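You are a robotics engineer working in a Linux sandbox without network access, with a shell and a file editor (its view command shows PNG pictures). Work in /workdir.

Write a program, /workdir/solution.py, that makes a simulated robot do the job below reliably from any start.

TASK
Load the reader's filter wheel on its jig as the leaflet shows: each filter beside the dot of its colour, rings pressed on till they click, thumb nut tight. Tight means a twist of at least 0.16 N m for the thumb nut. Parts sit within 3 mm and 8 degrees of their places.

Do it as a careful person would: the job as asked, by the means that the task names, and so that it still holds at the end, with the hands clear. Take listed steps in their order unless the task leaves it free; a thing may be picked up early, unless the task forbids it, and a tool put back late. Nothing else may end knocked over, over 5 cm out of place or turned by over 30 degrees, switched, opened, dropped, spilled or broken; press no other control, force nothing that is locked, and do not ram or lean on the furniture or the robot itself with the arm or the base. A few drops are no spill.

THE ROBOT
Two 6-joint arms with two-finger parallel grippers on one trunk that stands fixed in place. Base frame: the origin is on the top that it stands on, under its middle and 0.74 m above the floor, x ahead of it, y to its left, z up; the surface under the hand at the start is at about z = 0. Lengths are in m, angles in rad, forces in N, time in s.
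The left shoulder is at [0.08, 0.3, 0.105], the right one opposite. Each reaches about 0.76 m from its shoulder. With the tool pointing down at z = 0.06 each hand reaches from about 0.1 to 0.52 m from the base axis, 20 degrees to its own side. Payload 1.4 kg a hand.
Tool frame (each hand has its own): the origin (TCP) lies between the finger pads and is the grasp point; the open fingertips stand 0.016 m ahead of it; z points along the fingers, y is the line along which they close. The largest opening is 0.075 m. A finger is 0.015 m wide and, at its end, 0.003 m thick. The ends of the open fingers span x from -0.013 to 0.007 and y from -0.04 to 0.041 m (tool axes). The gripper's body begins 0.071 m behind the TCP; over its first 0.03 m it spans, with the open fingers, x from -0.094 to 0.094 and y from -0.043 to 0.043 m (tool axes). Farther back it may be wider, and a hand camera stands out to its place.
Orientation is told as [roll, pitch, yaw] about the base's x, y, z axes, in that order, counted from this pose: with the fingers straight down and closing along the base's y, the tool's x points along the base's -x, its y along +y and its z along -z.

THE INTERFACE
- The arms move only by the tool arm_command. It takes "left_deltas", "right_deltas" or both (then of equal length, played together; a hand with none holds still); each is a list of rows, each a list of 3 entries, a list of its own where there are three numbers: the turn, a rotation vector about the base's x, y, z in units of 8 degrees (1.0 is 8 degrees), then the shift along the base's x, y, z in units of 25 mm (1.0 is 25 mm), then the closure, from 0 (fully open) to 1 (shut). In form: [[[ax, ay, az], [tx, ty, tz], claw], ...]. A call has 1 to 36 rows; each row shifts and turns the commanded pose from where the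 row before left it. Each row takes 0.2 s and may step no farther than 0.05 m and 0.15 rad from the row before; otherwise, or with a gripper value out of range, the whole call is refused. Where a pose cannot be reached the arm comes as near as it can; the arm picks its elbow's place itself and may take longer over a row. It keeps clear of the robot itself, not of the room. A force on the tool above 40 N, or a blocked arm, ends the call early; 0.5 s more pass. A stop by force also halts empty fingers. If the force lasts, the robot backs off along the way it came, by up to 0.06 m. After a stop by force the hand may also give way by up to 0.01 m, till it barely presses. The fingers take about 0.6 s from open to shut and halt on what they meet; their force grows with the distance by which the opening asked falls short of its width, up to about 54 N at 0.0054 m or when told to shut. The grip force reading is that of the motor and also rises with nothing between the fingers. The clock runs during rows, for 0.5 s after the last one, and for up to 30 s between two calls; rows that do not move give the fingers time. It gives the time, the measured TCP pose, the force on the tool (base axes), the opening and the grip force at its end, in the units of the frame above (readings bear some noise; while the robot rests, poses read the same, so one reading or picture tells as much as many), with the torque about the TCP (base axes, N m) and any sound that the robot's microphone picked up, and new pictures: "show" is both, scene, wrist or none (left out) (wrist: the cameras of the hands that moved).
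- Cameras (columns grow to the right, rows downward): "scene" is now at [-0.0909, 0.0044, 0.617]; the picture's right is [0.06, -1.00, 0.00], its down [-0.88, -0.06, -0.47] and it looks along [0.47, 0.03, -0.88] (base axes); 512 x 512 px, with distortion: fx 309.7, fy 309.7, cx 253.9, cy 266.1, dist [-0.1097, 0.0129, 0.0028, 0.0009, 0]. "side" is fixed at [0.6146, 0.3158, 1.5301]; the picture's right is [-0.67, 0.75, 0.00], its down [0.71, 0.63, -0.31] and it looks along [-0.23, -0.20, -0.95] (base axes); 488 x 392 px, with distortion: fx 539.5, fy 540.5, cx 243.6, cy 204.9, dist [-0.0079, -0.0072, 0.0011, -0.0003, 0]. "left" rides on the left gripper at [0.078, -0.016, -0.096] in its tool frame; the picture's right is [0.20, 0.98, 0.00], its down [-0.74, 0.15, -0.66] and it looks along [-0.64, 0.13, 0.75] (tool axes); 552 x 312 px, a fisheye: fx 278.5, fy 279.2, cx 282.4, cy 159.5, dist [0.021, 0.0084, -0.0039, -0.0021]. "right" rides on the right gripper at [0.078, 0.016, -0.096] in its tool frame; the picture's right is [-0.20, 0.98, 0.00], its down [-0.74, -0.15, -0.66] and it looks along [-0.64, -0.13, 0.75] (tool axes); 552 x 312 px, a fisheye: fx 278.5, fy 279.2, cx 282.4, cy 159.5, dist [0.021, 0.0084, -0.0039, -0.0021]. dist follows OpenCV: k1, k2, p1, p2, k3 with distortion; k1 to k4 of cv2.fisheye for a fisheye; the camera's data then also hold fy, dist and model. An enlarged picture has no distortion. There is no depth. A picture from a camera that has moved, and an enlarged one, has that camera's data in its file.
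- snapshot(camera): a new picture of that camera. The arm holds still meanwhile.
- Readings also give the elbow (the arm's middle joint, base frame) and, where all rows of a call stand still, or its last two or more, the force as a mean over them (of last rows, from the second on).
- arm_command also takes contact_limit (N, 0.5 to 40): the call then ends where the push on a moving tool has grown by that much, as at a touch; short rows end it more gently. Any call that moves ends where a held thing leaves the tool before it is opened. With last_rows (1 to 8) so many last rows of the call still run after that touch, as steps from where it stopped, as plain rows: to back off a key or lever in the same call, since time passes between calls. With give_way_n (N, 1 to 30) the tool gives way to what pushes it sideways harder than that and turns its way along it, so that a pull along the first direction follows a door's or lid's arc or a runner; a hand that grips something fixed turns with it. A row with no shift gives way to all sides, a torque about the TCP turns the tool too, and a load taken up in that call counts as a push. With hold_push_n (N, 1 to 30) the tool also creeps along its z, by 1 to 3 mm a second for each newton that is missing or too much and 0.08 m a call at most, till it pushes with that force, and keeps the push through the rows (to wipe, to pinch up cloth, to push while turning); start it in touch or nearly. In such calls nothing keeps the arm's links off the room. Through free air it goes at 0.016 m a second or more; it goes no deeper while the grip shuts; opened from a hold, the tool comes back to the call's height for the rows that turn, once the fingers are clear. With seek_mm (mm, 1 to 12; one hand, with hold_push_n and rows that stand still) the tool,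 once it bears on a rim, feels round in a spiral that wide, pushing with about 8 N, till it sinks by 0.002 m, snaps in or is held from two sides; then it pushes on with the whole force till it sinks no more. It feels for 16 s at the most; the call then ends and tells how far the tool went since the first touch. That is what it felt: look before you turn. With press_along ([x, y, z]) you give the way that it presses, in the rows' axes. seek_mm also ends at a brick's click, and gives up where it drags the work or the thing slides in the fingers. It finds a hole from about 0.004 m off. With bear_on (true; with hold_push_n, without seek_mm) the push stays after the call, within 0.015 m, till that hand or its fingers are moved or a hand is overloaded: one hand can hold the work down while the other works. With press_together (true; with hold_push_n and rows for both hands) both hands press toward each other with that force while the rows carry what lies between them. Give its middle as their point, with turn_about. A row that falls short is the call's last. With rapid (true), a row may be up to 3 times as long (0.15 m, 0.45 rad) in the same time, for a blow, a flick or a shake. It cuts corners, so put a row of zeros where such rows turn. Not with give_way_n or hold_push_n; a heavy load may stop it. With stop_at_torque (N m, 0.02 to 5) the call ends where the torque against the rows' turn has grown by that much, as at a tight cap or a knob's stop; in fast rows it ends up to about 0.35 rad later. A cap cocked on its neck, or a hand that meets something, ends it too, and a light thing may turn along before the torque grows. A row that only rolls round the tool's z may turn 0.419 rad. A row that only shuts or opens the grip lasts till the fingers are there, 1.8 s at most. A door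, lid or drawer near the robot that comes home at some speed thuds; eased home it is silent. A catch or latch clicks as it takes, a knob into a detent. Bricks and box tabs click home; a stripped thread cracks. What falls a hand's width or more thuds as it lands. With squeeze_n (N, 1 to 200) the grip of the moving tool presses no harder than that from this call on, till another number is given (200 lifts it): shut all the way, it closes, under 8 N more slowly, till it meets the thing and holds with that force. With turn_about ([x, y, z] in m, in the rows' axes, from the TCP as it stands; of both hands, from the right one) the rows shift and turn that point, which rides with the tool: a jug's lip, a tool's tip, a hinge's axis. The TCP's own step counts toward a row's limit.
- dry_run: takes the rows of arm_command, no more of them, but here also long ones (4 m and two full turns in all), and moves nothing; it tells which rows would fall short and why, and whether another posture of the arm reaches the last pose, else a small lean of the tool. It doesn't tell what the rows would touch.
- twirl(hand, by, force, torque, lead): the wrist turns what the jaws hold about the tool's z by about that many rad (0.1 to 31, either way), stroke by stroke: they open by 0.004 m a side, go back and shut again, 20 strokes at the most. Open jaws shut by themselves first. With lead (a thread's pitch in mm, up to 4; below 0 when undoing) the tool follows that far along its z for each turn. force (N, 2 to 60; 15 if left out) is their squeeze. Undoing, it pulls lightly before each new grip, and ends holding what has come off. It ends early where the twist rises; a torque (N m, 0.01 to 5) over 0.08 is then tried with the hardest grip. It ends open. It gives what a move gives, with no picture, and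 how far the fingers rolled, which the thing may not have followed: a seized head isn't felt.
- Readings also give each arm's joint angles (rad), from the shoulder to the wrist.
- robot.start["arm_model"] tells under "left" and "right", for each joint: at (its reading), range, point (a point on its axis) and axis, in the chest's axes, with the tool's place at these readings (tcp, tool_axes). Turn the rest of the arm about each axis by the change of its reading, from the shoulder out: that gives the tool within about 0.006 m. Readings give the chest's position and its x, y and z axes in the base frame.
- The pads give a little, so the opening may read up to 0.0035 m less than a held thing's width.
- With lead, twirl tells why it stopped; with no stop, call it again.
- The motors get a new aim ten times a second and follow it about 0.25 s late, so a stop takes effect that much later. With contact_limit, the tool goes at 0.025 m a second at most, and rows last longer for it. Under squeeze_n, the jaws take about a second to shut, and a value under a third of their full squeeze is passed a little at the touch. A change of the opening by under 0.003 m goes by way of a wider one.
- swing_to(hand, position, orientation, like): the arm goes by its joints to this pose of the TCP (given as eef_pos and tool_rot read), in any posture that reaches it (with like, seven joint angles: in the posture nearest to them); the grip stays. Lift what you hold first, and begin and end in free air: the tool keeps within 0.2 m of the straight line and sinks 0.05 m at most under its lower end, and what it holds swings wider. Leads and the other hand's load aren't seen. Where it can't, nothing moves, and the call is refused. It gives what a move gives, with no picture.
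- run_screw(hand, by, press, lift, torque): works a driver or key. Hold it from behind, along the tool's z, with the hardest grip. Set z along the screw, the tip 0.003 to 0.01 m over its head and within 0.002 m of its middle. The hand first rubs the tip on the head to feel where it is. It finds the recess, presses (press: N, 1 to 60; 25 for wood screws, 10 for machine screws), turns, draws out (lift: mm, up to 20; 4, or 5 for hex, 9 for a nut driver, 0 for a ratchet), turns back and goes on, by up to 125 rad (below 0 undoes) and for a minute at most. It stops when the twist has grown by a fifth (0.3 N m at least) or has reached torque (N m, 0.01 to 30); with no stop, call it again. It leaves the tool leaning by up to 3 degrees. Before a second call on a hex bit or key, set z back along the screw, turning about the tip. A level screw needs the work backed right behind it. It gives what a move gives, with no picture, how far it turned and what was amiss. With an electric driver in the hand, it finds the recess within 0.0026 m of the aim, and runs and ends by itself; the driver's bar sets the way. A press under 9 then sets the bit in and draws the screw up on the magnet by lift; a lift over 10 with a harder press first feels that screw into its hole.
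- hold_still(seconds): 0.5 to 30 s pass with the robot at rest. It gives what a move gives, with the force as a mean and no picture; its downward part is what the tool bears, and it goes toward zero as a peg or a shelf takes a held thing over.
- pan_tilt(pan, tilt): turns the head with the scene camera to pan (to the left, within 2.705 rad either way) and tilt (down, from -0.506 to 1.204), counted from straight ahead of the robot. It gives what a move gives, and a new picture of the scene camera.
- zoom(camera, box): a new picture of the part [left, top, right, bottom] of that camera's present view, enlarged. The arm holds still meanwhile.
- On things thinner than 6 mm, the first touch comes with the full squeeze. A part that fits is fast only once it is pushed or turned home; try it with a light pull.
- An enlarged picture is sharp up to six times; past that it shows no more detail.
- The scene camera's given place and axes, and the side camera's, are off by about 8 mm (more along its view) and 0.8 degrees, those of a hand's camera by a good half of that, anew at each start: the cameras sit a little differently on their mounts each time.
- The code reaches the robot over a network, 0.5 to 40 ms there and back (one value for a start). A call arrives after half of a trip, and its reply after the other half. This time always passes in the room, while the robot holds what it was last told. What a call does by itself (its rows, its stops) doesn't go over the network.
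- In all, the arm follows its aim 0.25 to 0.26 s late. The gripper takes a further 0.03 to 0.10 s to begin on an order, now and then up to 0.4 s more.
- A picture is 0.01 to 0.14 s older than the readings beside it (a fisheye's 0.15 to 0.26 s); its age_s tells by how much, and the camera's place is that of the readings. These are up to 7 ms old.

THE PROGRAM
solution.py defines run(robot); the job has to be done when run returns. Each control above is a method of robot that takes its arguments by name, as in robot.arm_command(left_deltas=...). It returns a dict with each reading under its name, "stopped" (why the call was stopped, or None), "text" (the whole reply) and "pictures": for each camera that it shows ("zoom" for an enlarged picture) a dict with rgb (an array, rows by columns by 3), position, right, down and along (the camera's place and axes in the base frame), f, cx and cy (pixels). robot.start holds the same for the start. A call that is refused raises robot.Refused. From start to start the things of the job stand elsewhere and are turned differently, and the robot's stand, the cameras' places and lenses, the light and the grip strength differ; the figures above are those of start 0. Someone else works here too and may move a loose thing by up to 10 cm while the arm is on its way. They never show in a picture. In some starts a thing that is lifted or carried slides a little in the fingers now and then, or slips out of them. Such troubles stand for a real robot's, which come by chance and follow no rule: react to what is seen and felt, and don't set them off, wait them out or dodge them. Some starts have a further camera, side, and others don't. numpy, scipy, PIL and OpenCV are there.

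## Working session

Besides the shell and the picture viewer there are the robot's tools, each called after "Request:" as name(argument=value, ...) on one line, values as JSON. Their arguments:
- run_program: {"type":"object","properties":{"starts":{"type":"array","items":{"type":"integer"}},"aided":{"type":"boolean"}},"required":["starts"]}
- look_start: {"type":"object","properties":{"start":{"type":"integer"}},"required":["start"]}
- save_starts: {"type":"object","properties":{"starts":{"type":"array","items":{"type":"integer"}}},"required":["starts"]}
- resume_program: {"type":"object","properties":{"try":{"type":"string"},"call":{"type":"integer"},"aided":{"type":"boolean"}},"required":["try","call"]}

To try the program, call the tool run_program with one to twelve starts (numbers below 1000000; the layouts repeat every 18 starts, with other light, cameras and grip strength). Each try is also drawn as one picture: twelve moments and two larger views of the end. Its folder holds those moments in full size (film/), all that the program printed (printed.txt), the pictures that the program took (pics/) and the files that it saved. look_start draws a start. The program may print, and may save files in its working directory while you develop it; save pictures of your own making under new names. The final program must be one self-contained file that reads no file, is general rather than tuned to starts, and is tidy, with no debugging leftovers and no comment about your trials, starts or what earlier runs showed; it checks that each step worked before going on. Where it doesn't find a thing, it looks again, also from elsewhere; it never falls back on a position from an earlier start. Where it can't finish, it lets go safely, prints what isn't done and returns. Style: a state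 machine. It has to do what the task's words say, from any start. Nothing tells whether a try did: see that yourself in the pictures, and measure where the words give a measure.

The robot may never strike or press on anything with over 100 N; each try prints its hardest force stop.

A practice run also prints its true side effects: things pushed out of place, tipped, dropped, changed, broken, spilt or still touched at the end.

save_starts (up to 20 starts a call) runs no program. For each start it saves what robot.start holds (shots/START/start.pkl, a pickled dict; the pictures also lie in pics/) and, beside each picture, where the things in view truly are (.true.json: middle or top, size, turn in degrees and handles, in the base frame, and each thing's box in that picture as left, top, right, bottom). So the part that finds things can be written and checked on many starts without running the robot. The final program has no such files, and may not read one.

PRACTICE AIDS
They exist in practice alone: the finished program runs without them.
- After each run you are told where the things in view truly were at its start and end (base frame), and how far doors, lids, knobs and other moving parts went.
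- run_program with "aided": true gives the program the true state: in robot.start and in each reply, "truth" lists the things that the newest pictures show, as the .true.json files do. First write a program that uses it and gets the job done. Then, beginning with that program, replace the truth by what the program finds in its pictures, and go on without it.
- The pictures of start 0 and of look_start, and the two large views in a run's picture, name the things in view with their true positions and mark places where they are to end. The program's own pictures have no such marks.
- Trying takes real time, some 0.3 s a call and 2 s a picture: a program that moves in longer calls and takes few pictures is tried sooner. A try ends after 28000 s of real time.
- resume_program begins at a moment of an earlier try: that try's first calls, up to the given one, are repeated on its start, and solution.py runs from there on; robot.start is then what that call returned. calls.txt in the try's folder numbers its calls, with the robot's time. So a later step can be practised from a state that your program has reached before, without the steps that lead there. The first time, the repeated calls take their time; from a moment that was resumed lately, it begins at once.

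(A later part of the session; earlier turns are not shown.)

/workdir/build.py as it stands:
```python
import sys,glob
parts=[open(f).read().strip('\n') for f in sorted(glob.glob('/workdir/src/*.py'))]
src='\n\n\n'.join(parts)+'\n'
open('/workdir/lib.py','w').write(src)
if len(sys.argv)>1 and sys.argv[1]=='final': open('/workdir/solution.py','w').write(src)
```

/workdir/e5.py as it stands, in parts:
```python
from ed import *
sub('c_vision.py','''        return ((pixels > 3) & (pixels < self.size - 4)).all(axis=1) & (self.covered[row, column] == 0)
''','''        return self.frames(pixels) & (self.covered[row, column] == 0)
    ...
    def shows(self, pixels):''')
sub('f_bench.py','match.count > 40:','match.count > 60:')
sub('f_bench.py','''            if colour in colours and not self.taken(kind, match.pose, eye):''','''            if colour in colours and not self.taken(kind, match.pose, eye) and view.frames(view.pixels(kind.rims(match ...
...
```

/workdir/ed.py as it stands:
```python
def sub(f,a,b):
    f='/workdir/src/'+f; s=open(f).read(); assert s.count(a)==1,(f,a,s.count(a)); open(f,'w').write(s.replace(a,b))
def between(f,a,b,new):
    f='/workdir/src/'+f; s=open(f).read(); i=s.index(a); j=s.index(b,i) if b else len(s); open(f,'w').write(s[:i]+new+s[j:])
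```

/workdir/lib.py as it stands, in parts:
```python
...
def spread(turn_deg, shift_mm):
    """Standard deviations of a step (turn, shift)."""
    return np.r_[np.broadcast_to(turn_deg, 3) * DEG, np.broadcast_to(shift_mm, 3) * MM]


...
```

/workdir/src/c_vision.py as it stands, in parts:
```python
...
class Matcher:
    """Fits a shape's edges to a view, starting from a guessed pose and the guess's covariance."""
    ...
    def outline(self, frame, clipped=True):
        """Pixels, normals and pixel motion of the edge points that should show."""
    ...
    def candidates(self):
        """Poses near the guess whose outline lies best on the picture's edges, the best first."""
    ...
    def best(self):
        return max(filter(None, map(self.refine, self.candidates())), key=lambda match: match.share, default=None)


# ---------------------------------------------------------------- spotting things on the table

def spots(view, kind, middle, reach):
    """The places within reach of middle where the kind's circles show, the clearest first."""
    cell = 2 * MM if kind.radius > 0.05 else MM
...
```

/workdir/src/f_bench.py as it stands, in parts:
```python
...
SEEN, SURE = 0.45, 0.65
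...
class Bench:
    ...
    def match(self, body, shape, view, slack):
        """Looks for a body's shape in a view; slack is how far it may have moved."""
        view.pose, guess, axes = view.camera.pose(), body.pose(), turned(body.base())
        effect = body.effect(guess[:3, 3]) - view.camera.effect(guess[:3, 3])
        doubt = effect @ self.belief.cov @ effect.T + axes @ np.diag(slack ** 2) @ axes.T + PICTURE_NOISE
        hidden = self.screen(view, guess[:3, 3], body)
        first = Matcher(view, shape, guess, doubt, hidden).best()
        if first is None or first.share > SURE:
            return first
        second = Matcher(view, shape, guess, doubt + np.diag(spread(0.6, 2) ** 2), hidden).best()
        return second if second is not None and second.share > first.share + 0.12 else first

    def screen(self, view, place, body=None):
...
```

```bash
cd /workdir && cat src/h_job.py
```

```text
# ---------------------------------------------------------------- the job

LOOKOUT = 0.07                  # the hand first looks at a part from this height above its grip
ASIDE = 100 * DEG               # how far an idle arm swings out
MOST_ROUNDS = 16                # times that a part is fetched for one step
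NUT_SQUEEZE, NUT_TWIST = 35, 0.35
MOST_STROKES = 45


class State(Enum):
    SURVEY = auto()
    CHOOSE = auto()
    SEARCH = auto()
    COMB = auto()
    READ_DOTS = auto()
    REVIEW = auto()
    TRUE_UP = auto()
    APPROACH = auto()
    GRIP = auto()
    CARRY = auto()
    ALIGN = auto()
    INSERT = auto()
    PRESS = auto()
    START_NUT = auto()
    TURN_NUT = auto()
    RELEASE = auto()
    SET_DOWN = auto()
    RECOVER = auto()
    FINISH = auto()
    END = auto()


@dataclass(eq=False)
class Step:
    kind: Kind
    pocket: int = None
    colour: str = ""
    done: bool = False
    part: Thing = None

    @property
    def seat(self):
        """Where its part belongs, on the jig or the wheel."""
        offset = 0 if self.pocket is None else POCKET_RADIUS * heading(POCKET_ANGLES[self.pocket])
        return pose(offset + UP * FITS[self.kind].seat)

    @property
    def name(self):
        where = "" if self.pocket is None else f" at pocket {self.pocket + 1}"
        return f"{self.colour} {self.kind.name}{where}".strip()


class Job:
    """The state machine. Each state is the method of its name, which returns the next state."""

    def __init__(self, robot):
        self.robot, self.bench = robot, Bench(robot)
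        self.planner = Planner(self.bench)
        self.steps = [Step(WHEEL), *(Step(kind, pocket) for kind in (FILTER, RING) for pocket in range(6)), Step(COVER), Step(NUT)]
        self.step = self.part = self.plan = self.wheel = None
        self.rounds = self.searches = self.misfits = self.truings = self.strokes = 0

    def run(self, state=State.SURVEY):
        while state is not State.END:
            try:
                state = getattr(self, state.name.lower())()
            except self.robot.Refused:
                state = State.END if state is State.FINISH else State.FINISH if state is State.RECOVER else State.RECOVER
        undone = [step.name for step in self.waiting]
        print("Not done: " + ", ".join(undone) if undone else "The filter wheel is loaded.")

    # ------------------------------------------------------------ what is at hand

    @property
    def waiting(self):
        return [step for step in self.steps if not step.done]

    @property
    def arm(self):
        return self.plan.arm

    @property
    def base(self):
        return self.wheel or self.bench.jig

    def seat(self, step=None):
        return self.base.pose() @ (step or self.step).seat

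    def holding(self):
        return self.part is not None and self.part.parent is self.arm and self.arm.opening > self.part.kind.width - 0.007

    def missing(self, kind):
        """The colours of the parts of this kind that are still needed but not known to be anywhere."""
        steps = [step for step in self.waiting if step.kind is kind]
        found = [thing.colour for thing in self.bench.loose() if thing.kind is kind]
        if kind is not FILTER:
            return [""] * (len(steps) - len(found))
        return [colour for colour in HUES if colour not in found and any(step.colour in (colour, "") for step in steps)]

    def all_found(self):
        return not any(self.missing(kind) for kind in PARTS)

    def hand_for(self, frame):
        """Where the tool has to be for the part in it to stand at frame."""
        hand = frame @ inv(self.part.local())
        if self.part.kind.mark:
            return hand
        return frame @ upright((0, 0, 0), self.plan.put_yaw - hand_yaw(hand)) @ inv(self.part.local())

    def offset(self):
        """How far the part is from its seat."""
        return self.part.place() - self.seat()[:3, 3]

    # ------------------------------------------------------------ moving about and looking round

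    def travel(self, arm, goal, snug=True):
        load = self.part if self.part is not None and self.part.parent is arm else None
        return arm.glide(self.planner.way(arm, goal, load), 0.035, snug)

    def park(self, arm, swing=ASIDE):
        """Takes the arm up and out of the way: to its own side, or straight ahead."""
        azimuth = swing * np.sign(arm.chain.foot[1])
        goal = pose(arm.chain.foot + (0.37 if swing else 0.3) * heading(azimuth) + 0.21 * UP, tool_rotation(azimuth, 30 * DEG))
        if norm(arm.place() - goal[:3, 3]) > 0.04:
            self.travel(arm, goal, snug=False)

    def make_way(self, arm):
        for other in self.bench.arms:
            if other is not arm:
                self.park(other)

    def panorama(self):
        return [self.bench.head.face(np.array([0.25, y, 0])) for y in (-0.45, 0.45, 0)]

    def lookouts(self, places, radius, most_visits=6):
        """Rounds of views of the places: the head's with the arms aside and ahead, then a hand's of the first ones."""
        bench = self.bench
        for swing in (ASIDE, 0):
            for arm in bench.arms:
                self.park(arm, swing)
            yield ((bench.gaze(place, radius), place) for place in places)
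        for place in places[:most_visits]:
            arm = min(bench.arms, key=lambda arm: norm(place - arm.chain.foot))
            azimuth, distance = arm.chain.azimuth(place), norm((place - arm.chain.foot)[:2])
            reach = np.clip(distance - 0.12, 0.15, 0.36)
            self.make_way(arm)
            self.travel(arm, pose(arm.chain.foot + reach * heading(azimuth) + 0.17 * UP,
                                  tool_rotation(azimuth, np.interp(distance, (0.2, 0.55), (0, 28 * DEG)))), snug=False)
            yield [(bench.look(arm, place, radius), place)]

    def find(self, kinds, middle, enough):
        """Scans the table round middle for these kinds till enough() holds; tells whether it does."""
        places = [middle * (1, 1, 0) + (x, y, 0) for y in (0, -0.28, 0.28) for x in (0.07, -0.18)]
        for views in self.lookouts(places, 0.2):
            for view, place in views:
                self.bench.scan(view, place, 0.2, kinds)
            if enough():
                return True
        return False

    # ------------------------------------------------------------ finding and choosing

    def survey(self):
        bench, eye = self.bench, self.bench.head.pose()
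        ahead = np.array([0.36, 0.45 * eye[1, 2] / eye[0, 2], 0])
        views = self.panorama()
        for arm in bench.arms:
            bench.calibrate(arm)
            self.park(arm)
        views += self.panorama()
        if not self.find([JIG], ahead, lambda: bench.loose(JIG)):
            return State.FINISH
        bench.jig = bench.loose(JIG)[0]
        bench.sight(bench.jig, bench.gaze(bench.jig.place(), 0.13), PUSHED)
        self.find(PARTS, bench.jig.place(), self.all_found)
        bench.clutter = Clutter(bench.jig, views, bench.things, [arm.chain.foot for arm in bench.arms])
        return State.CHOOSE

    def search(self):
        self.searches += 1
        for thing in self.bench.loose():
            self.bench.forget(thing)
        return State.CHOOSE if self.find(PARTS, self.bench.jig.place(), self.all_found) else State.COMB

    def comb(self):
        """Looks closely, patch by patch from where the last part was lost, for parts that have tumbled or lie on something."""
        bench, kind = self.bench, self.waiting[0].kind
        reach = 0.06 if kind.radius > 0.05 else 0.095
        pitch, start = 1.4 * reach, (self.part or bench.jig).place() * (1, 1, 0)
        places = [start + (x * pitch, y * pitch, 0.01) for x in range(-8, 9) for y in range(-12, 13)]
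        places = [place for place in places if 0.02 < place[0] < 0.68 and abs(place[1] - bench.jig.place()[1]) < 0.58]
        places.sort(key=lambda place: norm(place - start))
        for views in self.lookouts(places[:36], reach + kind.radius + 0.005, 5):
            for view, place in views:
                bench.scan(view, place, reach, [kind])
                if self.missing(kind):
                    bench.comb(view, place, reach, kind, self.missing(kind))
                if not self.missing(kind):
                    return State.CHOOSE
        bench.mirages.clear()
        return State.CHOOSE

    def read_dots(self):
        """Gives each pocket the colour of its dot."""
        bench, wheel, names = self.bench, self.wheel, [None] * 6
        for [(view, _)] in self.lookouts([wheel.place()], 0.085):
            if bench.take_bearings(wheel, view):
                names = [dot_name(view, wheel.pose(), angle) or name for angle, name in zip(POCKET_ANGLES, names)]
            unseen = set(HUES) - set(names)
            if len(unseen) == names.count(None) <= 1:
                for step in self.steps:
                    if step.kind is FILTER:
                        step.colour = names[step.pocket] or unseen.pop()
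                return State.CHOOSE
        return State.FINISH

    def review(self):
        """A ring wouldn't go on. If the filter under it doesn't sit right, that is to be done again."""
        below = next(step for step in self.steps if step.kind is FILTER and step.pocket == self.step.pocket)
        if not any(self.seated(below, below.part, view) for [(view, _)] in self.lookouts([below.part.place()], 0.1)):
            below.done, self.part = False, below.part
            self.bench.forget(below.part)
            return State.COMB
        return State.CHOOSE

    def options(self, choices):
        """Plans for these pairs of a step and an upright part, the best first."""
        planner, picks, puts = self.planner, {}, {}
        for step, thing in choices:
            if thing not in picks:
                picks[thing] = {arm: planner.grips(arm, thing, thing.kind.hold(thing.pose())) for arm in self.bench.arms}
            if step not in puts:
                puts[step] = {arm: planner.fittings(arm, thing, self.seat(step)) for arm in self.bench.arms}
        options = [(planner.direct(thing, self.seat(step), picks[thing], puts[step]), step, thing) for step, thing in choices]
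        options.sort(key=lambda option: option[0].cost)
        if options and options[0][0].cost > 3:
            for step, thing in {thing: (step, thing) for _, step, thing in options[::-1]}.values():
                options.append((planner.indirect(thing, self.seat(step), picks[thing], puts[step]), step, thing))
        return options

    def choose(self):
        """Of the steps that are due, picks the easiest, its part and the grip. Parts that lie astray come first."""
        bench = self.bench
        self.rounds += 1
        if not self.waiting or self.rounds > MOST_ROUNDS:
            return State.FINISH
        kind = self.waiting[0].kind
        if kind is FILTER and not self.waiting[0].colour:
            return State.READ_DOTS
        if kind is COVER and abs(yaw_of(self.wheel.local())) > 2 * DEG and self.truings < 2:
            return State.TRUE_UP
        choices = [(step, thing) for step in self.waiting if step.kind is kind for thing in bench.loose(kind, step.colour)]
        for astray in (True, False):
            some = [(step, thing) for step, thing in choices if thing.astray == astray]
            tumbled = {thing: step for step, thing in some if lean_of(thing.pose()) > UPRIGHT}
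            options = [(self.planner.righting(arm, thing), step, thing) for thing, step in tumbled.items() for arm in bench.arms]
            options += self.options([(step, thing) for step, thing in some if thing not in tumbled])
            best = min(options, key=lambda option: option[0].cost, default=None)
            if best is not None and best[0].cost < np.inf:
                (self.plan, self.step, self.part), self.misfits = best, 0
                return State.APPROACH
        return State.SEARCH if self.searches < 4 else State.FINISH

    # ------------------------------------------------------------ fetching a part

    def grip_place(self):
        return grip_pose(self.part.kind.hold(self.part.pose()), self.plan.pick_yaw, self.plan.tilt)

    def approach(self):
        """Goes above the part and sees that it is there and that the fingers have room round it."""
        bench, arm, part, plan = self.bench, self.arm, self.part, self.plan
        self.make_way(arm)
        arm.closure = 1 - (part.kind.width + OPEN_PLAY) / 0.075
        if plan.put_yaw is not None and (part.kind is WHEEL or not arm.has_bearings):
            # A loose part may have been moved, so it is no good as the first thing for a hand to go by.
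            self.travel(arm, raised(grip_pose(part.kind.hold(self.seat()), plan.put_yaw, plan.tilt), FITS[part.kind].hover))
            bench.take_bearings(self.base, bench.look(arm, self.base.place() + 0.01 * UP, 0.12))
        if not self.travel(arm, backed(self.grip_place(), LOOKOUT)):
            return State.RECOVER
        place = part.place()
        view = bench.look(arm, place, 0.12)
        bench.find_again(part, view)
        bench.refresh(view, place, 0.08)
        if part not in bench.things or not self.planner.allows(arm, part, self.grip_place()):
            return State.CHOOSE
        if not self.travel(arm, raised(self.grip_place(), APPROACH)):
            return State.RECOVER
        if not bench.sight(part, bench.close_up(arm, part), ROLLED if part.astray else PUSHED):
            return State.RECOVER
        return State.GRIP

    def grip(self):
        bench, arm, part = self.bench, self.arm, self.part
        goal, kind = self.grip_place(), part.kind
        for _ in range(3):
            if not arm.move(goal):
                return State.RECOVER
            miss = norm(arm.place() - goal[:3, 3])
            if not 2 * MM < miss < 5 * MM:
                break
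        if miss > 3 * MM:
            return State.RECOVER
        arm.set_opening(0)
        if not -5 * MM < arm.opening - kind.width < 2 * MM:
            return State.RECOVER
        # The fingers centre the part between them and square it.
        held = inv(arm.pose()) @ part.pose()
        squared = rot(np.cross(held[:3, 2], held[:3, 2] * (1, 0, 1))) @ held[:3, :3]
        part.attach(arm, kind.about(apply(held, UP * kind.waist) * (1, 0, 1), squared), GRIPPED)
        arm.move(raised(arm.pose(), APPROACH))
        if not self.holding():
            return State.RECOVER
        if not bench.sight(part, bench.close_up(arm, part), SLIPPED):
            return State.SET_DOWN
        return State.SET_DOWN if self.plan.put_yaw is None else State.CARRY

    def carry(self):
        goal = self.hand_for(raised(self.seat(), FITS[self.part.kind].hover))
        return State.ALIGN if self.travel(self.arm, goal) and self.holding() else State.RECOVER

    # ------------------------------------------------------------ fitting it

    def inspect(self):
        """Looks at the part in the hand and at what it goes on; tells whether the part shows."""
        bench, part = self.bench, self.part
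        view = bench.look(self.arm, part.place() + 0.005 * UP, FITS[part.kind].view)
        seen = bench.sight(part, view, SLIPPED, only_news=True)
        bench.take_bearings(self.base, view)
        return seen

    def align(self):
        """Brings the part down to its gate, right above its seat."""
        fit, arm = FITS[self.part.kind], self.arm
        stops = [((0, 0, fit.gate), 0.8 * MM)]
        if self.part.kind is WHEEL and self.offset()[2] > fit.gate + 0.01:
            # The stud passes the flat side of the wheel's bore first.
            stops[:0] = [((MM, 0, fit.hover), MM), ((MM, 0, fit.gate), 3 * MM)]
        seen, sure = self.inspect(), arm.has_bearings
        for aim, tolerance in stops:
            for leeway in np.array([0, 0.1, 0.3, 0.5, 0.8, 1.7]) * MM:
                goal = self.seat() @ pose(aim)
                miss = self.part.place() - goal[:3, 3]
                if seen and sure and norm(miss[:2]) < tolerance + leeway and abs(miss[2]) < 3 * MM:
                    break
                goal = goal if seen and sure else raised(self.part.pose(), 0.005)
                if not arm.move(self.hand_for(goal), snug=True) or not self.holding():
                    return State.RECOVER
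                seen, sure = self.inspect(), sure or arm.has_bearings
            else:
                return State.SET_DOWN
        # If the part has slid, the fingers may now be in the way of its last bit.
        last = raised(self.hand_for(self.seat()), 3 * MM)
        if self.planner.costs(arm, last[None], 0, self.part.kind.width, self.part)[0] == np.inf:
            return State.SET_DOWN
        return State.START_NUT if self.part.kind is NUT else State.INSERT

    def insert(self):
        """Lowers the part bit by bit. Where it lags behind, it has met a rim, and the hand feels for the hole."""
        arm, lag, felt = self.arm, FITS[self.part.kind].lag, False
        aim = self.offset()[2]
        while aim > MM:
            depth = aim + 0.5 * MM if aim < 0.013 else 0.009
            arm.lower(depth)
            aim -= depth
            if not self.holding():
                return State.RECOVER
            if self.offset()[2] - max(aim, 0) > lag:
                if felt:
                    return self.misfit()
                arm.send([arm.row()] * 2, hold_push_n=8, seek_mm=5, press_along=[0, 0, -1])
                felt, aim = True, self.offset()[2]
        self.inspect()
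        if self.offset()[2] > lag or norm(self.offset()[:2]) > 4 * MM:
            return self.misfit()
        return State.PRESS if self.part.kind is RING else State.RELEASE

    def misfit(self):
        """Lifts the part off again, to try anew from above or with another grip."""
        self.misfits += 1
        if self.wheel is not None:
            self.bench.belief.widen(self.wheel.block, TURNED)
        self.arm.move(raised(self.arm.pose(), max(FITS[self.part.kind].gate - self.offset()[2], 0)), 0.004)
        return State.RECOVER if not self.holding() else State.ALIGN if self.misfits < 3 else State.SET_DOWN

    def press(self):
        """Presses a ring till it clicks: lightly, then harder and feeling for the middle of its collar."""
        arm = self.arm
        for options in ({"hold_push_n": 8}, {"hold_push_n": 18, "seek_mm": 6}):
            if "snap" not in arm.heard and self.holding():
                arm.send([arm.row()] * 8, press_along=[0, 0, -1], **options)
        return State.RELEASE if "snap" in arm.heard else self.misfit()

    def twist(self, angle, **options):
        """Turns the hand about the stud, anticlockwise by angle; returns the reply."""
        arm, axis = self.arm, pose(self.part.place())
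        turns = np.linspace(0, angle, int(abs(angle) / (7 * DEG)) + 2)
        readings = arm.readings_for([axis @ upright((0, 0, 0), turn) @ inv(axis) @ arm.pose() for turn in turns])
        rows = [arm.row(difference(after, before)) for before, after in zip(readings, readings[1:])]
        return arm.send(rows + [arm.row()] * 2, **options)

    def true_up(self):
        """The wheel has been turned within its play on the spindle: turns it back by its hub."""
        bench, wheel = self.bench, self.wheel
        self.truings += 1
        tables = {arm: self.planner.grips(arm, wheel, WHEEL.hold(wheel.pose())) for arm in bench.arms}
        plan = min((self.planner.pair(arm, costs, costs, 0) for arm, costs in tables.items()), key=lambda plan: plan.cost)
        if plan.cost == np.inf:
            return State.CHOOSE
        self.plan, self.step, self.part, arm = plan, self.steps[0], wheel, plan.arm
        self.make_way(arm)
        arm.closure = 1 - (WHEEL.width + OPEN_PLAY) / 0.075
        for goal in (backed(self.grip_place(), LOOKOUT), raised(self.grip_place(), APPROACH)):
            if not (self.travel(arm, goal) and bench.take_bearings(wheel, bench.close_up(arm, wheel))):
                return State.RECOVER
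        if not arm.move(self.grip_place()):
            return State.RECOVER
        arm.set_opening(0)
        self.twist(-yaw_of(wheel.local()))
        arm.ease()
        arm.set_opening(WHEEL.width + OPEN_PLAY)
        self.travel(arm, raised(arm.pose(), APPROACH), snug=False)
        bench.belief.widen(wheel.block, 2 * TURNED)
        bench.take_bearings(wheel, bench.close_up(arm, wheel))
        return State.CHOOSE

    def stroke(self, angle, **options):
        """Turns the nut clockwise; tells whether the twist stopped it."""
        return "torque" in (self.twist(-angle, stop_at_torque=NUT_TWIST, **options)["stopped"] or "")

    def start_nut(self):
        """Sets the nut on the stud, gives it its first stroke, and tries it with a light pull."""
        arm, nut = self.arm, self.part
        lengths = self.planner.strokes(arm, nut, self.seat())[1]
        length = lengths[np.abs(wrap(YAWS - self.plan.put_yaw)).argmin(), np.abs(TILTS - self.plan.tilt).argmin()]
        arm.lower(self.offset()[2] - 0.005)
        self.stroke(max(length, 40 * DEG), hold_push_n=3, press_along=[0, 0, -1])
        height = self.offset()[2]
        arm.lower(-0.007)
        if self.holding() and self.offset()[2] - height > 4 * MM:
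            self.misfits += 1
            return State.CARRY if self.misfits < 4 else State.SET_DOWN
        arm.lower(0.007)
        self.let_go(pose(UP * (FITS[NUT].seat + height)))
        self.strokes = 0
        return State.TURN_NUT

    def turn_nut(self):
        """Takes the nut anew and turns it by a stroke. It is tight when it stands on its seat and bears the twist."""
        bench, arm, nut = self.bench, self.arm, self.part
        self.strokes += 1
        costs, lengths = self.planner.strokes(arm, nut, self.seat())
        if self.strokes > MOST_STROKES or costs.min() == np.inf:
            return State.FINISH
        best = np.unravel_index((costs + 0.5 * np.abs(TILTS - self.plan.tilt)).argmin(), costs.shape)
        tilt, back = TILTS[best[1]], (YAWS[best[0]] - hand_yaw(arm.pose()) + 1) % (2 * np.pi) - 1
        yaws = hand_yaw(arm.pose()) + np.linspace(0, back, 12)
        tilts = np.linspace(self.plan.tilt, tilt, 12)
        arm.glide(arm.readings_for([grip_pose(NUT.hold(nut.pose()), *angles) for angles in zip(yaws, tilts)]), 0.035)
        self.plan.tilt = tilt
        bench.belief.widen(nut.block, spread(0, (0, 0, 0.5)))
        view = bench.look(arm, nut.place() + 0.005 * UP, FITS[NUT].view)
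        bench.take_bearings(self.base, view)
        bench.sight(nut, view, SLIPPED)
        grip = grip_pose(NUT.hold(nut.pose()), yaws[-1], tilt)
        if norm(arm.place() - grip[:3, 3]) > 2 * MM:
            arm.move(grip)
        arm.set_opening(0, squeeze_n=NUT_SQUEEZE)
        if arm.opening < NUT.width - 7 * MM:
            return State.RECOVER
        push = {"hold_push_n": 3, "press_along": [0, 0, -1]} if self.strokes > 2 and self.offset()[2] > 6 * MM else {}
        self.step.done = self.stroke(lengths[best], **push) and self.offset()[2] < 3 * MM and self.bears_twist()
        arm.set_opening(NUT.width + OPEN_PLAY)
        return State.FINISH if self.step.done else State.TURN_NUT

    def bears_twist(self):
        """Turns on in small steps; tells whether the twist, read at rest, reaches what is wanted."""
        return any(self.twist(-2 * DEG)[f"{self.arm.side}_ft_torque"][2] > NUT_TWIST for _ in range(10))

    def let_go(self, seat):
        self.arm.ease()
        self.arm.set_opening(self.part.kind.width + (OPEN_PLAY if self.part.kind is NUT else RELEASE_PLAY))
        self.part.attach(self.base, seat, spread((0.3, 0.3, 1), (0.3, 0.3, 0.5)))

    def seated(self, step, part, view):
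        """Whether the view shows the part flat on the step's seat."""
        if not (self.bench.take_bearings(self.base, view) and self.bench.sight(part, view, SEATED, strict=True)):
            return False
        miss = difference(part.local(), step.seat)
        return norm(miss[3:]) < 2.8 * MM and norm(miss[:2]) < 5 * DEG

    def release(self):
        """Lets go, and sees that the part sits where it belongs. Of a ring, the click has told that already."""
        arm, part, step = self.arm, self.part, self.step
        self.let_go(step.seat)
        for height in (0.03, 0.015, 0.015):
            self.travel(arm, raised(arm.pose(), height), snug=False)
            if self.seated(step, part, self.bench.look(arm, part.place() + 0.005 * UP, FITS[part.kind].view)) or part.kind is RING:
                if step.part is None:
                    self.rounds = self.searches = 0
                step.done, step.part, self.wheel = True, part, self.wheel or part
                return State.CHOOSE
        return State.RECOVER

    # ------------------------------------------------------------ when it doesn't go straight

    def set_down(self):
        """Lays the part on the table, as planned or at any free place, to take it anew."""
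        arm, part, kind = self.arm, self.part, self.part.kind
        if norm(self.offset()[:2]) < 0.01 and self.offset()[2] < FITS[kind].hover:
            arm.move(raised(arm.pose(), FITS[kind].hover - self.offset()[2]), 0.004)
        halt = self.plan.halt or self.planner.halt_for(arm, part)
        if halt is None:
            return State.FINISH

        def hand(height):
            return raised(kind.resting(halt.place, tool_rotation(halt.yaw, halt.tilt) @ part.local()[:3, :3]), height) @ inv(part.local())

        if not self.travel(arm, hand(APPROACH)) or not self.holding():
            return State.RECOVER
        self.bench.sight(part, self.bench.close_up(arm, part), SLIPPED, only_news=True)
        arm.move(hand(0.006))
        arm.lower(kind.rims(part.pose())[:, 2].min() + 1.5 * MM)
        arm.ease()
        arm.set_opening(kind.width + OPEN_PLAY)
        if halt.pitch:
            part.attach(None, kind.resting(part.waist(), rot(UP * halt.yaw) @ rot((0, halt.pitch, 0))), ROLLED)
        else:
            part.attach(None, upright(part.waist() * (1, 1, 0), yaw_of(part.pose())), PUSHED)
        self.travel(arm, raised(arm.pose(), APPROACH), snug=False)
        return State.REVIEW if kind is RING and self.misfits > 2 else State.CHOOSE

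    def recover(self):
        """Backs off. A part that isn't in the hand as it should be is looked for anew."""
        if self.plan is None:
            return State.FINISH
        bench, arm, part = self.bench, self.arm, self.part
        self.rounds += 1
        if part.parent is None:
            self.planner.failed.append((arm, self.grip_place()))
        if not self.holding() and not self.step.done:
            bench.forget(part)
            arm.set_opening(part.kind.width + OPEN_PLAY)
        self.travel(arm, backed(arm.pose(), 0.04), snug=False)
        if self.rounds > MOST_ROUNDS:
            return State.FINISH
        return State.SET_DOWN if self.holding() else State.SEARCH

    def finish(self):
        """Lets go of whatever is still held, on what lies below it, and takes both hands clear."""
        if self.plan is not None:
            arm = self.arm
            if self.holding():
                arm.send(arm.rows([raised(arm.command, -self.part.place()[2])], 0.004), contact_limit=12)
                self.part.attach(None, self.part.pose(), PUSHED)
            arm.set_opening(max(arm.opening, self.part.kind.width + OPEN_PLAY))
            self.travel(arm, raised(arm.pose(), 0.04), snug=False)
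        for arm in self.bench.arms:
            self.park(arm)
        return State.END


def run(robot):
    Job(robot).run()
```

```bash
cd /workdir && cat > e1.py <<'EOF'
from ed import *
sub('f_bench.py','''        first = Matcher(view, shape, guess, doubt, hidden).best()
        if first is None or first.share > SURE:
            return first
        second = Matcher(view, shape, guess, doubt + np.diag(spread(0.6, 2) ** 2), hidden).best()
        return second if second is not None and second.share > first.share + 0.12 else first
''','''        match = Matcher(view, shape, guess, doubt, hidden).best()
        if match is not None and match.share <= SURE:
            match = Matcher(view, shape, guess, doubt + np.diag(spread(0.6, 2) ** 2), hidden).beat(match, 0.12)
        if match is not None and body is self.jig and match.count > 100:
            # The plate's shadow and its lower edges can pass for its outline.
            match = Matcher(view, shape, match.pose, np.diag(spread(1.5, 4) ** 2), hidden).beat(match, 0.06)
        return match
''')
sub('c_vision.py','''        return max(filter(None, map(self.refine, self.candidates())), key=lambda match: match.share, default=None)
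''','''        return max(filter(None, map(self.refine, self.candidates())), key=lambda match: match.share, default=None)

    def beat(self, rival, lead):
        """The best match if its share is ahead of the rival's by lead, else the rival."""
        match = self.best()
        return match if match is not None and match.share > rival.share + lead else rival
''')
EOF
python3 e1.py && python3 build.py && cat src/e_arm.py src/g_plan.py
```

```text
# ---------------------------------------------------------------- the arms

class Chain:
    """An arm's kinematics, for many postures at once."""

    # How far the joints keep from their ends. A nearly straight arm doesn't follow well.
    LOW_MARGIN = np.array([3, 3, 24, 3, 3, 3]) * DEG
    HIGH_MARGIN = 3 * DEG
    WRIST, MOST_BEND = 3, 78 * DEG      # the wrist's true angle beyond which the hand meets the forearm

    def __init__(self, model, chest):
        self.used = [index for index, (low, high) in enumerate(model["range"]) if high > low]
        self.rest = np.array(model["at"])[self.used]
        self.low, self.high = np.array(model["range"])[self.used].T
        self.low, self.high = self.low + self.LOW_MARGIN, self.high - self.HIGH_MARGIN
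        self.points = np.array(model["point"])[self.used] + chest
        self.axes = np.array(model["axis"])[self.used]
        self.axes /= np.linalg.norm(self.axes, axis=1, keepdims=True)
        self.tool = pose(np.add(model["tcp"], chest), Rotation.from_matrix(np.transpose(model["tool_axes"])).as_matrix())
        self.foot = self.points[0] * (1, 1, 0)

    def forward(self, joints):
        """Tool poses (n x 4 x 4) and the tool's step (turn, shift) for each joint (n x 6 x 6)."""
        frames, axes, points = np.tile(np.eye(4), (len(joints), 1, 1)), [], []
        for axis, point, angle in zip(self.axes, self.points, (joints - self.rest).T[..., None, None]):
            axes.append(frames[:, :3, :3] @ axis)
            points.append(frames[:, :3, :3] @ point + frames[:, :3, 3])
            link, cross = np.tile(np.eye(4), (len(joints), 1, 1)), skew(axis)
            link[:, :3, :3] += np.sin(angle) * cross + (1 - np.cos(angle)) * (cross @ cross)
            link[:, :3, 3] = point - link[:, :3, :3] @ point
            frames = frames @ link
        frames, axes, points = frames @ self.tool, np.stack(axes, 1), np.stack(points, 1)
        return frames, np.concatenate([axes, np.cross(axes, frames[:, None, :3, 3] - points)], 2).transpose(0, 2, 1)

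    def self_room(self, joints, points):
        """For each posture, how near points on the tool come to the line from the foot by the shoulder to the elbow."""
        swept, swing = spread_over(self.forward(joints)[0], points), joints[:, :1] - self.rest[0]
        turn = Rotation.from_rotvec(swing * self.axes[0])
        upper = Rotation.from_rotvec((joints[:, 1:2] - self.rest[1]) * self.axes[1]).apply(self.points[2] - self.points[1])
        shoulder = self.foot + turn.apply(self.points[1] - self.foot)
        gaps = []
        for way in (self.foot - shoulder, turn.apply(upper)):
            offsets, way = swept - shoulder[:, None], way[:, None]
            share = np.clip((offsets * way).sum(-1) / (way * way).sum(-1), 0, 1)
            gaps.append(np.linalg.norm(offsets - share[..., None] * way, axis=-1).min(axis=1))
        return np.minimum(*gaps)

    def azimuth(self, places):
        way = np.asarray(places) - self.foot
        return np.arctan2(way[..., 1], way[..., 0])

    def inverse(self, goals, turn_weight=0.2, beyond=0.0):
        """The joint angles that come nearest to the goals, and the misses in m; beyond widens their range."""
        joints = np.tile(self.rest, (len(goals), 1))
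        joints[:, 0] = self.azimuth(goals[:, :3, 3]) * self.axes[0, 2]
        joints[:, 5] = wrap(np.arctan2(-goals[:, 0, 1], goals[:, 1, 1]) - self.azimuth(goals[:, :3, 3])) * self.axes[5, 2]
        low, high, weight = self.low - beyond, self.high + beyond, np.r_[[turn_weight] * 3, 1, 1, 1]
        for _ in range(18):
            joints = np.clip(joints, low, high)
            frames, effect = self.forward(joints)
            turn = Rotation.from_matrix(goals[:, :3, :3] @ frames[:, :3, :3].transpose(0, 2, 1)).as_rotvec()
            miss, effect = np.c_[turn, goals[:, :3, 3] - frames[:, :3, 3]] * weight, effect * weight[:, None]
            step = self._descend(effect, miss)
            free = ~((joints <= low) & (step < 0) | (joints >= high) & (step > 0))
            step = self._descend(effect * free[:, None], miss)
            joints = joints + step * np.minimum(1, 0.5 / (np.abs(step).max(1, keepdims=True) + 1e-12))
        return np.clip(joints, low, high), np.linalg.norm(miss, axis=1)

    @staticmethod
    def _descend(effect, miss):
        across = effect.transpose(0, 2, 1)
        return np.linalg.solve(across @ effect + 1e-6 * np.eye(6), across @ miss[..., None])[..., 0]


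class Arm:
    """One arm. Its poses are where the tool is believed to be, which is not where the motors read it."""

    # Joint offsets, the sag of the four joints that bear weight, and the lean and shift of the foot.
    MODEL_GUESS = np.r_[np.r_[np.zeros(6), 0.7, 0.5, 2.1, 3.8, 0, -0.9] * DEG, -2 * MM, 0, 2 * MM]
    MODEL_DOUBT = np.r_[np.r_[0.5, 0.8, 0.7, 3, 2, 2.5, 0.2, 0.25, 0.6, 1.8, 0.15, 0.25] * DEG, [1.2 * MM] * 3]
    LOCAL_DOUBT = spread(0.3, 0.8)
    PLAY = 0.35 * DEG           # about how far the arm can swing on its foot with the motor at rest
    CAMERA_PLACE = np.array([0.078, -0.016, -0.096])

    def __init__(self, robot, side, belief):
        self.robot, self.side, self.belief = robot, side, belief
        self.chain = Chain(robot.start["arm_model"][side], np.array(robot.start["chest position"]))
        self.block, self.local = belief.add(self.MODEL_DOUBT), belief.add(self.LOCAL_DOUBT)
        self.play = belief.add(np.array([self.PLAY / 2]))
        belief.mean[self.block] = self.MODEL_GUESS
        # In the start posture the readings have the tool's place right, though not its axes.
        self.gauge = np.zeros((6, len(self.MODEL_GUESS)))
        self.gauge[3:, :-3] = self._basis(self.chain.rest[None])[0, 3:, :-3]
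        self.reading, self.closure, self.heard, self.has_bearings = None, 0.0, "", False
        self.take(robot.start)
        self.command, self.samples = self.reading, 1
        self.lens = robot.start["pictures"][side]
        mount = pose(self.CAMERA_PLACE * (1, 1 if side == "left" else -1, 1),
                     self.reading[:3, :3].T @ camera_pose(self.lens)[:3, :3])
        self.camera = Body(belief, self, mount, spread(0.5, 4))

    def take(self, reply):
        """Takes over the readings of a reply."""
        reading = pose(reply[f"{self.side}_eef_pos"],
                       Rotation.from_euler("xyz", reply[f"{self.side}_tool_rot"]).as_matrix() @ TOOL_DOWN)
        if self.reading is not None:
            step = difference(reading, self.reading)
            way = norm(step[3:]) + 0.15 * norm(step[:3])
            if way > 0.2 * MM:
                self.belief.fade(self.local, 0.96 * np.exp(-way / 0.25), self.LOCAL_DOUBT)
        self.reading, self.joints = reading, np.array(reply[f"{self.side}_joint angles"])[self.chain.used]
        self.opening, self.force = reply[f"{self.side}_opening"], np.array(reply[f"{self.side}_wrist_force"])
        self.basis = self._basis(self.joints[None])[0]
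        self.swing = self.basis[:, :1] + self.gauge[:, :1]
        self.chain.high[Chain.WRIST] = Chain.MOST_BEND - max(self.belief.mean[self.block][Chain.WRIST], 0)
        self.heard += str(reply.get("heard", ""))
        return reply

    def _basis(self, joints):
        """How the model's errors move the tool in each posture: n x 6 x errors."""
        frames, effect = self.chain.forward(joints)
        lever = frames[:, :3, :3] @ (-0.044, 0, -0.13)
        load = -(effect[:, 5] + effect[:, 0] * lever[:, 1:2] - effect[:, 1] * lever[:, 0:1]) / 0.3
        foot = np.array([carried(frame[:3, 3] - self.chain.foot) for frame in frames])[:, :, [0, 1, 3, 4, 5]]
        return np.concatenate([effect, (effect * load[:, None])[:, :, 1:5], foot], axis=2) - self.gauge

    def pose(self):
        mean = self.belief.mean
        return nudged(self.reading, self.basis @ mean[self.block] + self.swing @ mean[self.play] + mean[self.local])

    def place(self):
        return self.pose()[:3, 3]

    def effect(self, point):
        out, lever = np.zeros((6, len(self.belief.mean))), carried(point - self.place())
        out[:, self.block], out[:, self.play], out[:, self.local] = lever @ self.basis, lever @ self.swing, lever
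        return out

    def errors(self, joints):
        """The steps from what the motors read to where the tool is, in these postures."""
        return self._basis(joints) @ self.belief.mean[self.block] + self.belief.mean[self.local]

    def readings_for(self, goals, rounds=2):
        """What the motors have to read for the tool to be at the goals."""
        goals = readings = np.array(goals)
        for _ in range(rounds):
            error = self.errors(self.chain.inverse(readings, beyond=0.25)[0])
            readings = goals.copy()
            readings[:, :3, :3] = Rotation.from_rotvec(-error[:, :3]).as_matrix() @ goals[:, :3, :3]
            readings[:, :3, 3] -= error[:, 3:]
        return readings

    def rows(self, readings, stride):
        """Rows that lead on from the last command through the readings, stride at most at a time."""
        rows, last = [], self.command
        for reading in readings:
            step = difference(reading, last)
            count = int(max(norm(step[3:]) / stride, norm(step[:3]) / min(0.14, 6 * stride))) + 1
            rows += [self.row(step / count)] * count
            last = reading
        return rows

    def row(self, step=np.zeros(6)):
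        return [(step[:3] / (8 * DEG)).tolist(), (step[3:] / 0.025).tolist(), self.closure]

    def send(self, rows, **options):
        """Plays the rows and keeps track of the commanded pose; returns the last reply."""
        for first in range(0, len(rows), 36):
            batch = rows[first:first + 36]
            reply = self.take(self.robot.arm_command(**{f"{self.side}_deltas": batch}, show="none", **options))
            if reply["stopped"] or fell_short(reply) or "hold_push_n" in options:
                self.lose_track()
                return reply
            for turn, shift, _ in batch:
                self.command = nudged(self.command, np.r_[np.multiply(turn, 8 * DEG), np.multiply(shift, 0.025)])
        return reply

    def lose_track(self):
        """After a move that the robot steered by itself, the reading is the best guess of the command."""
        self.command, self.samples = self.reading, 1
        self.loosen()

    def loosen(self):
        """The foot's joint may now be anywhere within its play."""
        self.belief.fade(self.play, 0, np.array([self.PLAY / 2]))
        self.belief.mean[self.play] = self.PLAY / 3

    def glide(self, readings, stride, snug=False):
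        """Moves through free air. A snug move comes in from one side, then from above, which takes up play and friction."""
        top, swing = raised(readings[-1], 4 * MM), self.joints[0]
        if snug:
            aside = pose(self.chain.foot) @ pose(rotation=rot(-2.2 * self.PLAY * self.chain.axes[0])) @ pose(-self.chain.foot) @ top
            rows = self.rows([*readings[:-1], aside], stride) + [self.row()]
            rows += [self.row(difference(top, aside) / 3)] * 3 + [self.row(difference(readings[-1], top) / 2)] * 2
        else:
            rows = self.rows(readings, stride)
        reply = self.send(rows + [self.row()] * 2)
        lag = difference(self.reading, self.command)
        if reply["stopped"] or fell_short(reply) or norm(lag[3:]) > 0.022 or norm(lag[:3]) > 5 * DEG:
            return False
        self.samples = min(self.samples + 1, 3) if norm(lag[3:]) < 6 * MM else 1
        self.command = nudged(self.command, lag / self.samples)
        if snug:
            self.belief.fade(self.play, 0, np.array([self.PLAY / 10]))
        elif abs(self.joints[0] - swing) > self.PLAY / 2:
            self.loosen()
        return True

    def move(self, goal, stride=0.008, snug=False):
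        """Moves the tool to the goal in a straight line through free air."""
        return self.glide(self.readings_for([goal]), stride, snug)

    def lower(self, depth, stride=0.003):
        """Goes straight down by depth, softly, whether or not something is in the way."""
        return self.send(self.rows([raised(self.command, -depth)], stride) + [self.row()] * 2)

    def ease(self):
        """Takes off the push with which the hand bears on something, so that it doesn't spring aside as it lets go."""
        if norm(self.reading[:3, 3] - self.command[:3, 3]) > 2.5 * MM:
            self.send(self.rows([self.reading], 0.003) + [self.row()] * 2)

    def set_opening(self, opening, **options):
        self.closure, self.heard = float(np.clip(1 - opening / 0.075, 0, 1)), ""
        self.loosen()
        return self.send([self.row()] * 2, **options)


def fell_short(reply):
    return any("out of reach" in key for key in reply)


def camera_pose(picture):
    axes = np.transpose([picture["right"], picture["down"], picture["along"]])
    return pose(picture["position"], Rotation.from_matrix(axes).as_matrix())


def lens_pixel(lens, point):
    """Where a point, given in the camera's frame, shows in its plain picture."""
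    flat, depth = point[:2], max(point[2], 1e-3)
    k = lens.get("dist", np.zeros(5))
    if lens.get("model") == "fisheye":
        angle = np.arctan2(norm(flat), depth)
        flat = flat / (norm(flat) + 1e-9) * angle * np.polyval([*k[::-1], 1], angle ** 2)
    else:
        flat = flat / depth * np.polyval([k[1], k[0], 1], min(norm(flat / depth) ** 2, 2))
    return lens["f"] * flat + (lens["cx"], lens["cy"])
# ---------------------------------------------------------------- choosing grips and ways

YAWS = np.arange(-180, 180, 10) * DEG
TILTS = np.r_[-32:-8:6, -8:37:4] * DEG
STEEP_TILTS = np.arange(-36, 45, 4) * DEG       # for turning a part over
QUARTER = 90 * DEG
APPROACH = 0.028                # the hand comes straight down on a part from this height
OPEN_PLAY, RELEASE_PLAY = 0.013, 0.006


@dataclass(frozen=True)
class Fit:
    """How a kind of part goes on. The wheel's seat is on the jig, that of all others on the wheel."""

    seat: float                 # the height of its seat there
    hover: float                # how far above the seat it is clear of everything
    gate: float                 # how far above the seat it is about to meet what it fits
    view: float                 # the radius of the view that shows it and what it goes on
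    lag: float = 0.004          # by how much it may stay behind as it is lowered, with nothing wrong


FITS = {WHEEL: Fit(0.015, 0.056, 0.026, 0.12), FILTER: Fit(0.003, 0.03, 0.0115, 0.065, 0.003),
        RING: Fit(0.008, 0.03, 0.016, 0.065, 0.007), COVER: Fit(0.0256, 0.033, 0.027, 0.09), NUT: Fit(0.0426, 0.02, 0.01, 0.09)}


def grip_pose(hold, yaw, tilt):
    """Where the tool is when its fingertips reach down to the point hold."""
    rotation = tool_rotation(yaw, tilt)
    position = hold - rotation @ (-0.001, 0, 0.012)
    position[2] = hold[2] - min((rotation @ (x, 0, 0.016))[2] for x in (-0.007, 0.005))
    return pose(position, rotation)


def hand_yaw(frame):
    return np.arctan2(-frame[..., 0, 1], frame[..., 1, 1])


def slant_of(held):
    """How a part, given in the tool's frame, sits between the fingers: the tilt at which it would be upright."""
    return np.arctan2(-held[..., 0, 2], -held[..., 2, 2])


@dataclass
class Halt:
    """A way to lay a part on the table."""

    cost: float
    place: np.ndarray
    yaw: float
    tilt: float
    pitch: float = 0.0          # by how much the part is still tipped there, in whole quarter turns


@dataclass
class Plan:
    """One way to move a part: with which arm, and how the hand stands as it takes it and lets it go."""

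    cost: float
    arm: Arm
    tilt: float
    pick_yaw: float
    put_yaw: float = None       # at its seat; None if it goes to the table, to be taken anew from there
    halt: Halt = None


class Planner:
    def __init__(self, bench):
        self.bench = bench
        self.failed = []            # (arm, tool pose) of the grips that didn't work out

    def costs(self, arm, frames, lift, opening, thing):
        """How awkward each tool pose is, with the way straight up from it; infinite if it won't do."""
        bench, chain, cost = self.bench, arm.chain, np.full(len(frames), np.inf)
        if norm(frames[0, :3, 3] - chain.foot) > 0.66:
            return cost
        joints, miss = chain.inverse(arm.readings_for([*frames, *(raised(frame, lift) for frame in frames)], 1))
        good = (miss.reshape(2, -1) < 0.3 * MM).all(axis=0)
        if not good.any():
            return cost
        frames, joints, hand = frames[good], joints[np.tile(good, 2)], hand_points(opening, arm.side)
        to_ends = np.minimum(joints - chain.low, chain.high - joints).min(axis=1).reshape(2, -1).min(axis=0)
        to_self = chain.self_room(joints, hand[hand[:, 2] < -0.05]).reshape(2, -1).min(axis=0)
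        points = spread_over(frames, hand)
        tips, rest = (bench.clearance(points[:, some], (arm, thing)) for some in (hand[:, 2] > 0.008, hand[:, 2] < 0.008))
        twist = np.abs(wrap(hand_yaw(frames) - chain.azimuth(frames[:, :3, 3])))
        cost[good] = (np.where((tips > 0.4 * MM) & (rest > 2.5 * MM) & (to_self > 0.034), 0, np.inf) + 0.25 * twist
                      + 3 * MM / np.clip(rest, MM, 12 * MM) + 25 * np.maximum(0.22 - to_ends, 0) ** 2
                      + (np.maximum(0.06 - to_self, 0) / 0.01) ** 2 + 60 * np.maximum(0.025 - bench.elbow_room(points), 0))
        for failed in (frame for other, frame in self.failed if other is arm):
            cost[good] += 1.5 * (np.linalg.norm((frames - failed)[:, :3] * (1, 1, 1, 8), axis=(1, 2)) < 0.3)
        return cost

    def grips(self, arm, thing, hold, lift=APPROACH, play=OPEN_PLAY, tilts=TILTS):
        """The cost of holding the thing with the fingertips at hold, by yaw and tilt."""
        frames = np.array([grip_pose(hold, yaw, tilt) for yaw in YAWS for tilt in tilts])
        return self.costs(arm, frames, lift, thing.kind.width + play, thing).reshape(len(YAWS), len(tilts))

    def allows(self, arm, thing, grip):
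        square = abs(grip[:3, 1] @ thing.pose()[:3, 2]) < np.sin(18 * DEG)
        return square and self.costs(arm, grip[None], APPROACH, thing.kind.width + OPEN_PLAY, thing)[0] < np.inf

    def strokes(self, arm, nut, seat):
        """The cost of beginning a clockwise stroke on the nut at its seat, and its length, by yaw and tilt."""
        costs = self.grips(arm, nut, NUT.hold(seat), 0.012)
        lengths = np.cumprod([np.roll(costs, count, axis=0) < 2 for count in range(15)], axis=0).sum(axis=0) - 1
        return np.where(lengths > 3, costs + 0.15 * (14 - lengths), np.inf), lengths * (YAWS[1] - YAWS[0])

    def fittings(self, arm, thing, seat):
        """The cost of holding the thing as it goes on its seat, by yaw and tilt. A low hand judges distances badly."""
        if thing.kind is NUT:
            return self.strokes(arm, thing, seat)[0]
        low = (np.maximum(np.abs(TILTS) - 24 * DEG, 0) / (8 * DEG)) ** 2
        return self.grips(arm, thing, thing.kind.hold(seat), FITS[thing.kind].hover, RELEASE_PLAY) + low

    @staticmethod
    def pair(arm, picks, puts, turn):
        """The best plan from the two tables of costs; turn is by how much the part has to turn, if it matters."""
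        total = picks[:, None] + puts[None] + 1.2 * np.abs(TILTS)
        if turn is not None:
            total[np.abs(wrap(YAWS - YAWS[:, None] - turn)) > 5.01 * DEG] = np.inf
        pick, put, tilt = np.unravel_index(total.argmin(), total.shape)
        return Plan(total.min(), arm, TILTS[tilt], YAWS[pick], YAWS[put])

    def direct(self, thing, seat, picks, puts):
        """The best plan to take the thing to its seat with one grip, given each arm's tables of costs."""
        turn = wrap(yaw_of(seat) - yaw_of(thing.pose())) if thing.kind.mark else None
        return min((self.pair(arm, picks[arm], puts[arm], turn) for arm in picks), key=lambda plan: plan.cost)

    def free_places(self, thing, arms):
        """Places on the table with room for the thing and a hand, the handiest for the arms first."""
        bench = self.bench
        places = np.stack(np.meshgrid(np.arange(0.1, 0.6, 0.02), np.arange(-0.8, 0.8, 0.02), [0.0]), axis=-1).reshape(-1, 1, 3)
        room = np.minimum(bench.clearance(places, (thing,), table=False), bench.elbow_room(places) - 0.05) - thing.kind.radius
        places, room = places[room > 0.012, 0], room[room > 0.012]
        bother = 0.2 * np.linalg.norm(places - thing.place(), axis=1) - 3 * np.minimum(room, 0.04)
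        for arm in arms:
            bother += np.abs(np.linalg.norm(places - arm.chain.foot, axis=1) - 0.3) ** 2 * 5
        chosen = []
        for place in places[np.argsort(bother)[:150]]:
            if all(norm(place - other) > 0.05 for other in chosen):
                chosen.append(place)
        return chosen[:3]

    def indirect(self, thing, seat, picks, puts):
        """The first half of the best plan to take the thing to its seat by way of a halt on the table."""
        best = Plan(np.inf, None, 0, 0)
        for first in (arm for arm in picks if np.isfinite(picks[arm]).any()):
            for second in (arm for arm in puts if np.isfinite(puts[arm]).any()):
                for place in self.free_places(thing, (first, second)):
                    there = {arm: self.grips(arm, thing, thing.kind.hold(pose(place))) for arm in {first, second}}
                    for turn in YAWS if thing.kind.mark else [None]:
                        rest = None if turn is None else yaw_of(seat) - yaw_of(thing.pose()) - turn
                        one, two = self.pair(first, picks[first], there[first], turn), self.pair(second, there[second], puts[second], rest)
                        if one.cost + two.cost < best.cost:
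                            best = Plan(one.cost + two.cost, first, one.tilt, one.pick_yaw, halt=Halt(0, place, one.put_yaw, one.tilt))
        return best

    def halts(self, arm, thing):
        """The ways to lay the thing on the table: upright, or else on its side or its top where it is easy to turn on."""
        kind, found, about = thing.kind, [], len(YAWS) // 2
        heights = (kind.waist, kind.radius, kind.height - kind.waist)[:int(kind.most_lean / QUARTER + 1.1)]
        for place, (quarters, height) in product(self.free_places(thing, [arm]), enumerate(heights)):
            costs = self.grips(arm, thing, place + UP * max(height - 6 * MM, 2 * MM), tilts=STEEP_TILTS)
            # What it would cost to take it again steeply from its top end, by the way that this points.
            again = np.minimum(np.minimum(costs[:, :2].min(axis=1), np.roll(costs[:, -2:].min(axis=1), about)), 4)
            for sign in (1, -1) if quarters else (0,):
                total = costs + 6 * quarters + abs(sign) * np.roll(again, about * (sign < 0))[:, None]
                found += [Halt(column.min(), place, YAWS[column.argmin()], tilt, sign * quarters * QUARTER)
                          for tilt, column in zip(STEEP_TILTS, total.T) if column.min() < np.inf]
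        return found

    @staticmethod
    def halt_costs(halts, kind, slants):
        """The cost of each halt for each slant of a part in the hand, the more the farther it has to topple."""
        miss = np.subtract.outer(slants, [halt.tilt + halt.pitch for halt in halts])
        miss = wrap(2 * miss) / 2 if kind is FILTER else wrap(miss)
        return [halt.cost for halt in halts] + (miss / (8 * DEG)) ** 2

    def halt_for(self, arm, thing):
        """The best way to lay the thing down as it is held; None if there is none."""
        halts = self.halts(arm, thing)
        return halts[self.halt_costs(halts, thing.kind, slant_of(thing.local())).argmin()] if halts else None

    def righting(self, arm, thing):
        """The best grip on a tumbled thing for laying it down upright, or nearer to that."""
        picks, halts = self.grips(arm, thing, thing.kind.hold(thing.pose()), tilts=STEEP_TILTS), self.halts(arm, thing)
        held = np.array([[tool_rotation(yaw, tilt).T for tilt in STEEP_TILTS] for yaw in YAWS]) @ thing.pose()[:3, :3]
        askew = np.abs(np.arcsin(np.clip(held[..., 1, 2], -1, 1)))
        total = picks + np.where(askew < 14 * DEG, (askew / (8 * DEG)) ** 2, np.inf)
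        total += self.halt_costs(halts, thing.kind, slant_of(held)).min(axis=-1, initial=np.inf)
        yaw, tilt = np.unravel_index(total.argmin(), total.shape)
        return Plan(total.min(), arm, STEEP_TILTS[tilt], YAWS[yaw])

    def way(self, arm, goal, load=None):
        """Readings along a clear way through the air to the goal, or as near to it as the joints allow."""
        points = hand_points(max(arm.opening, 0.03), arm.side)
        if load is not None:
            points = np.vstack([points, load.kind.rims(load.local())])
        here, best = arm.pose(), None
        for rise in (0, 0.025, 0.05, 0.08, 0.12, 0.17):
            top = min(here[2, 3], goal[2, 3]) + rise
            stops = [backed(frame, max(top - frame[2, 3], 0)) for frame in (here, goal)] + [goal]
            joints = np.vstack([arm.joints, arm.chain.inverse(arm.readings_for(stops), 0.02)[0]])
            joints = np.vstack([np.linspace(one, two, int(np.abs(two - one).max() / 0.07) + 2)[1:]
                                for one, two in zip(joints, joints[1:])])
            readings = arm.chain.forward(joints)[0]
            frames = np.array([here] + [nudged(reading, error) for reading, error in zip(readings, arm.errors(joints))])
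            swept = spread_over(frames, points)
            gaps = np.minimum.reduce([self.bench.clearance(swept, (arm, load)), self.bench.elbow_room(swept),
                                      2 * (arm.chain.self_room(np.vstack([arm.joints, joints]), points) - 0.04)])
            wanted = np.minimum(*(gaps[end] + 0.25 * np.linalg.norm((frames - frames[end])[:, :2, 3], axis=1) for end in (0, -1)))
            spare = (gaps - np.minimum(wanted, 0.031) + MM).min()
            if best is None or spare > best[0]:
                best = spare, readings
            if spare >= 0:
                break
        return best[1]
```

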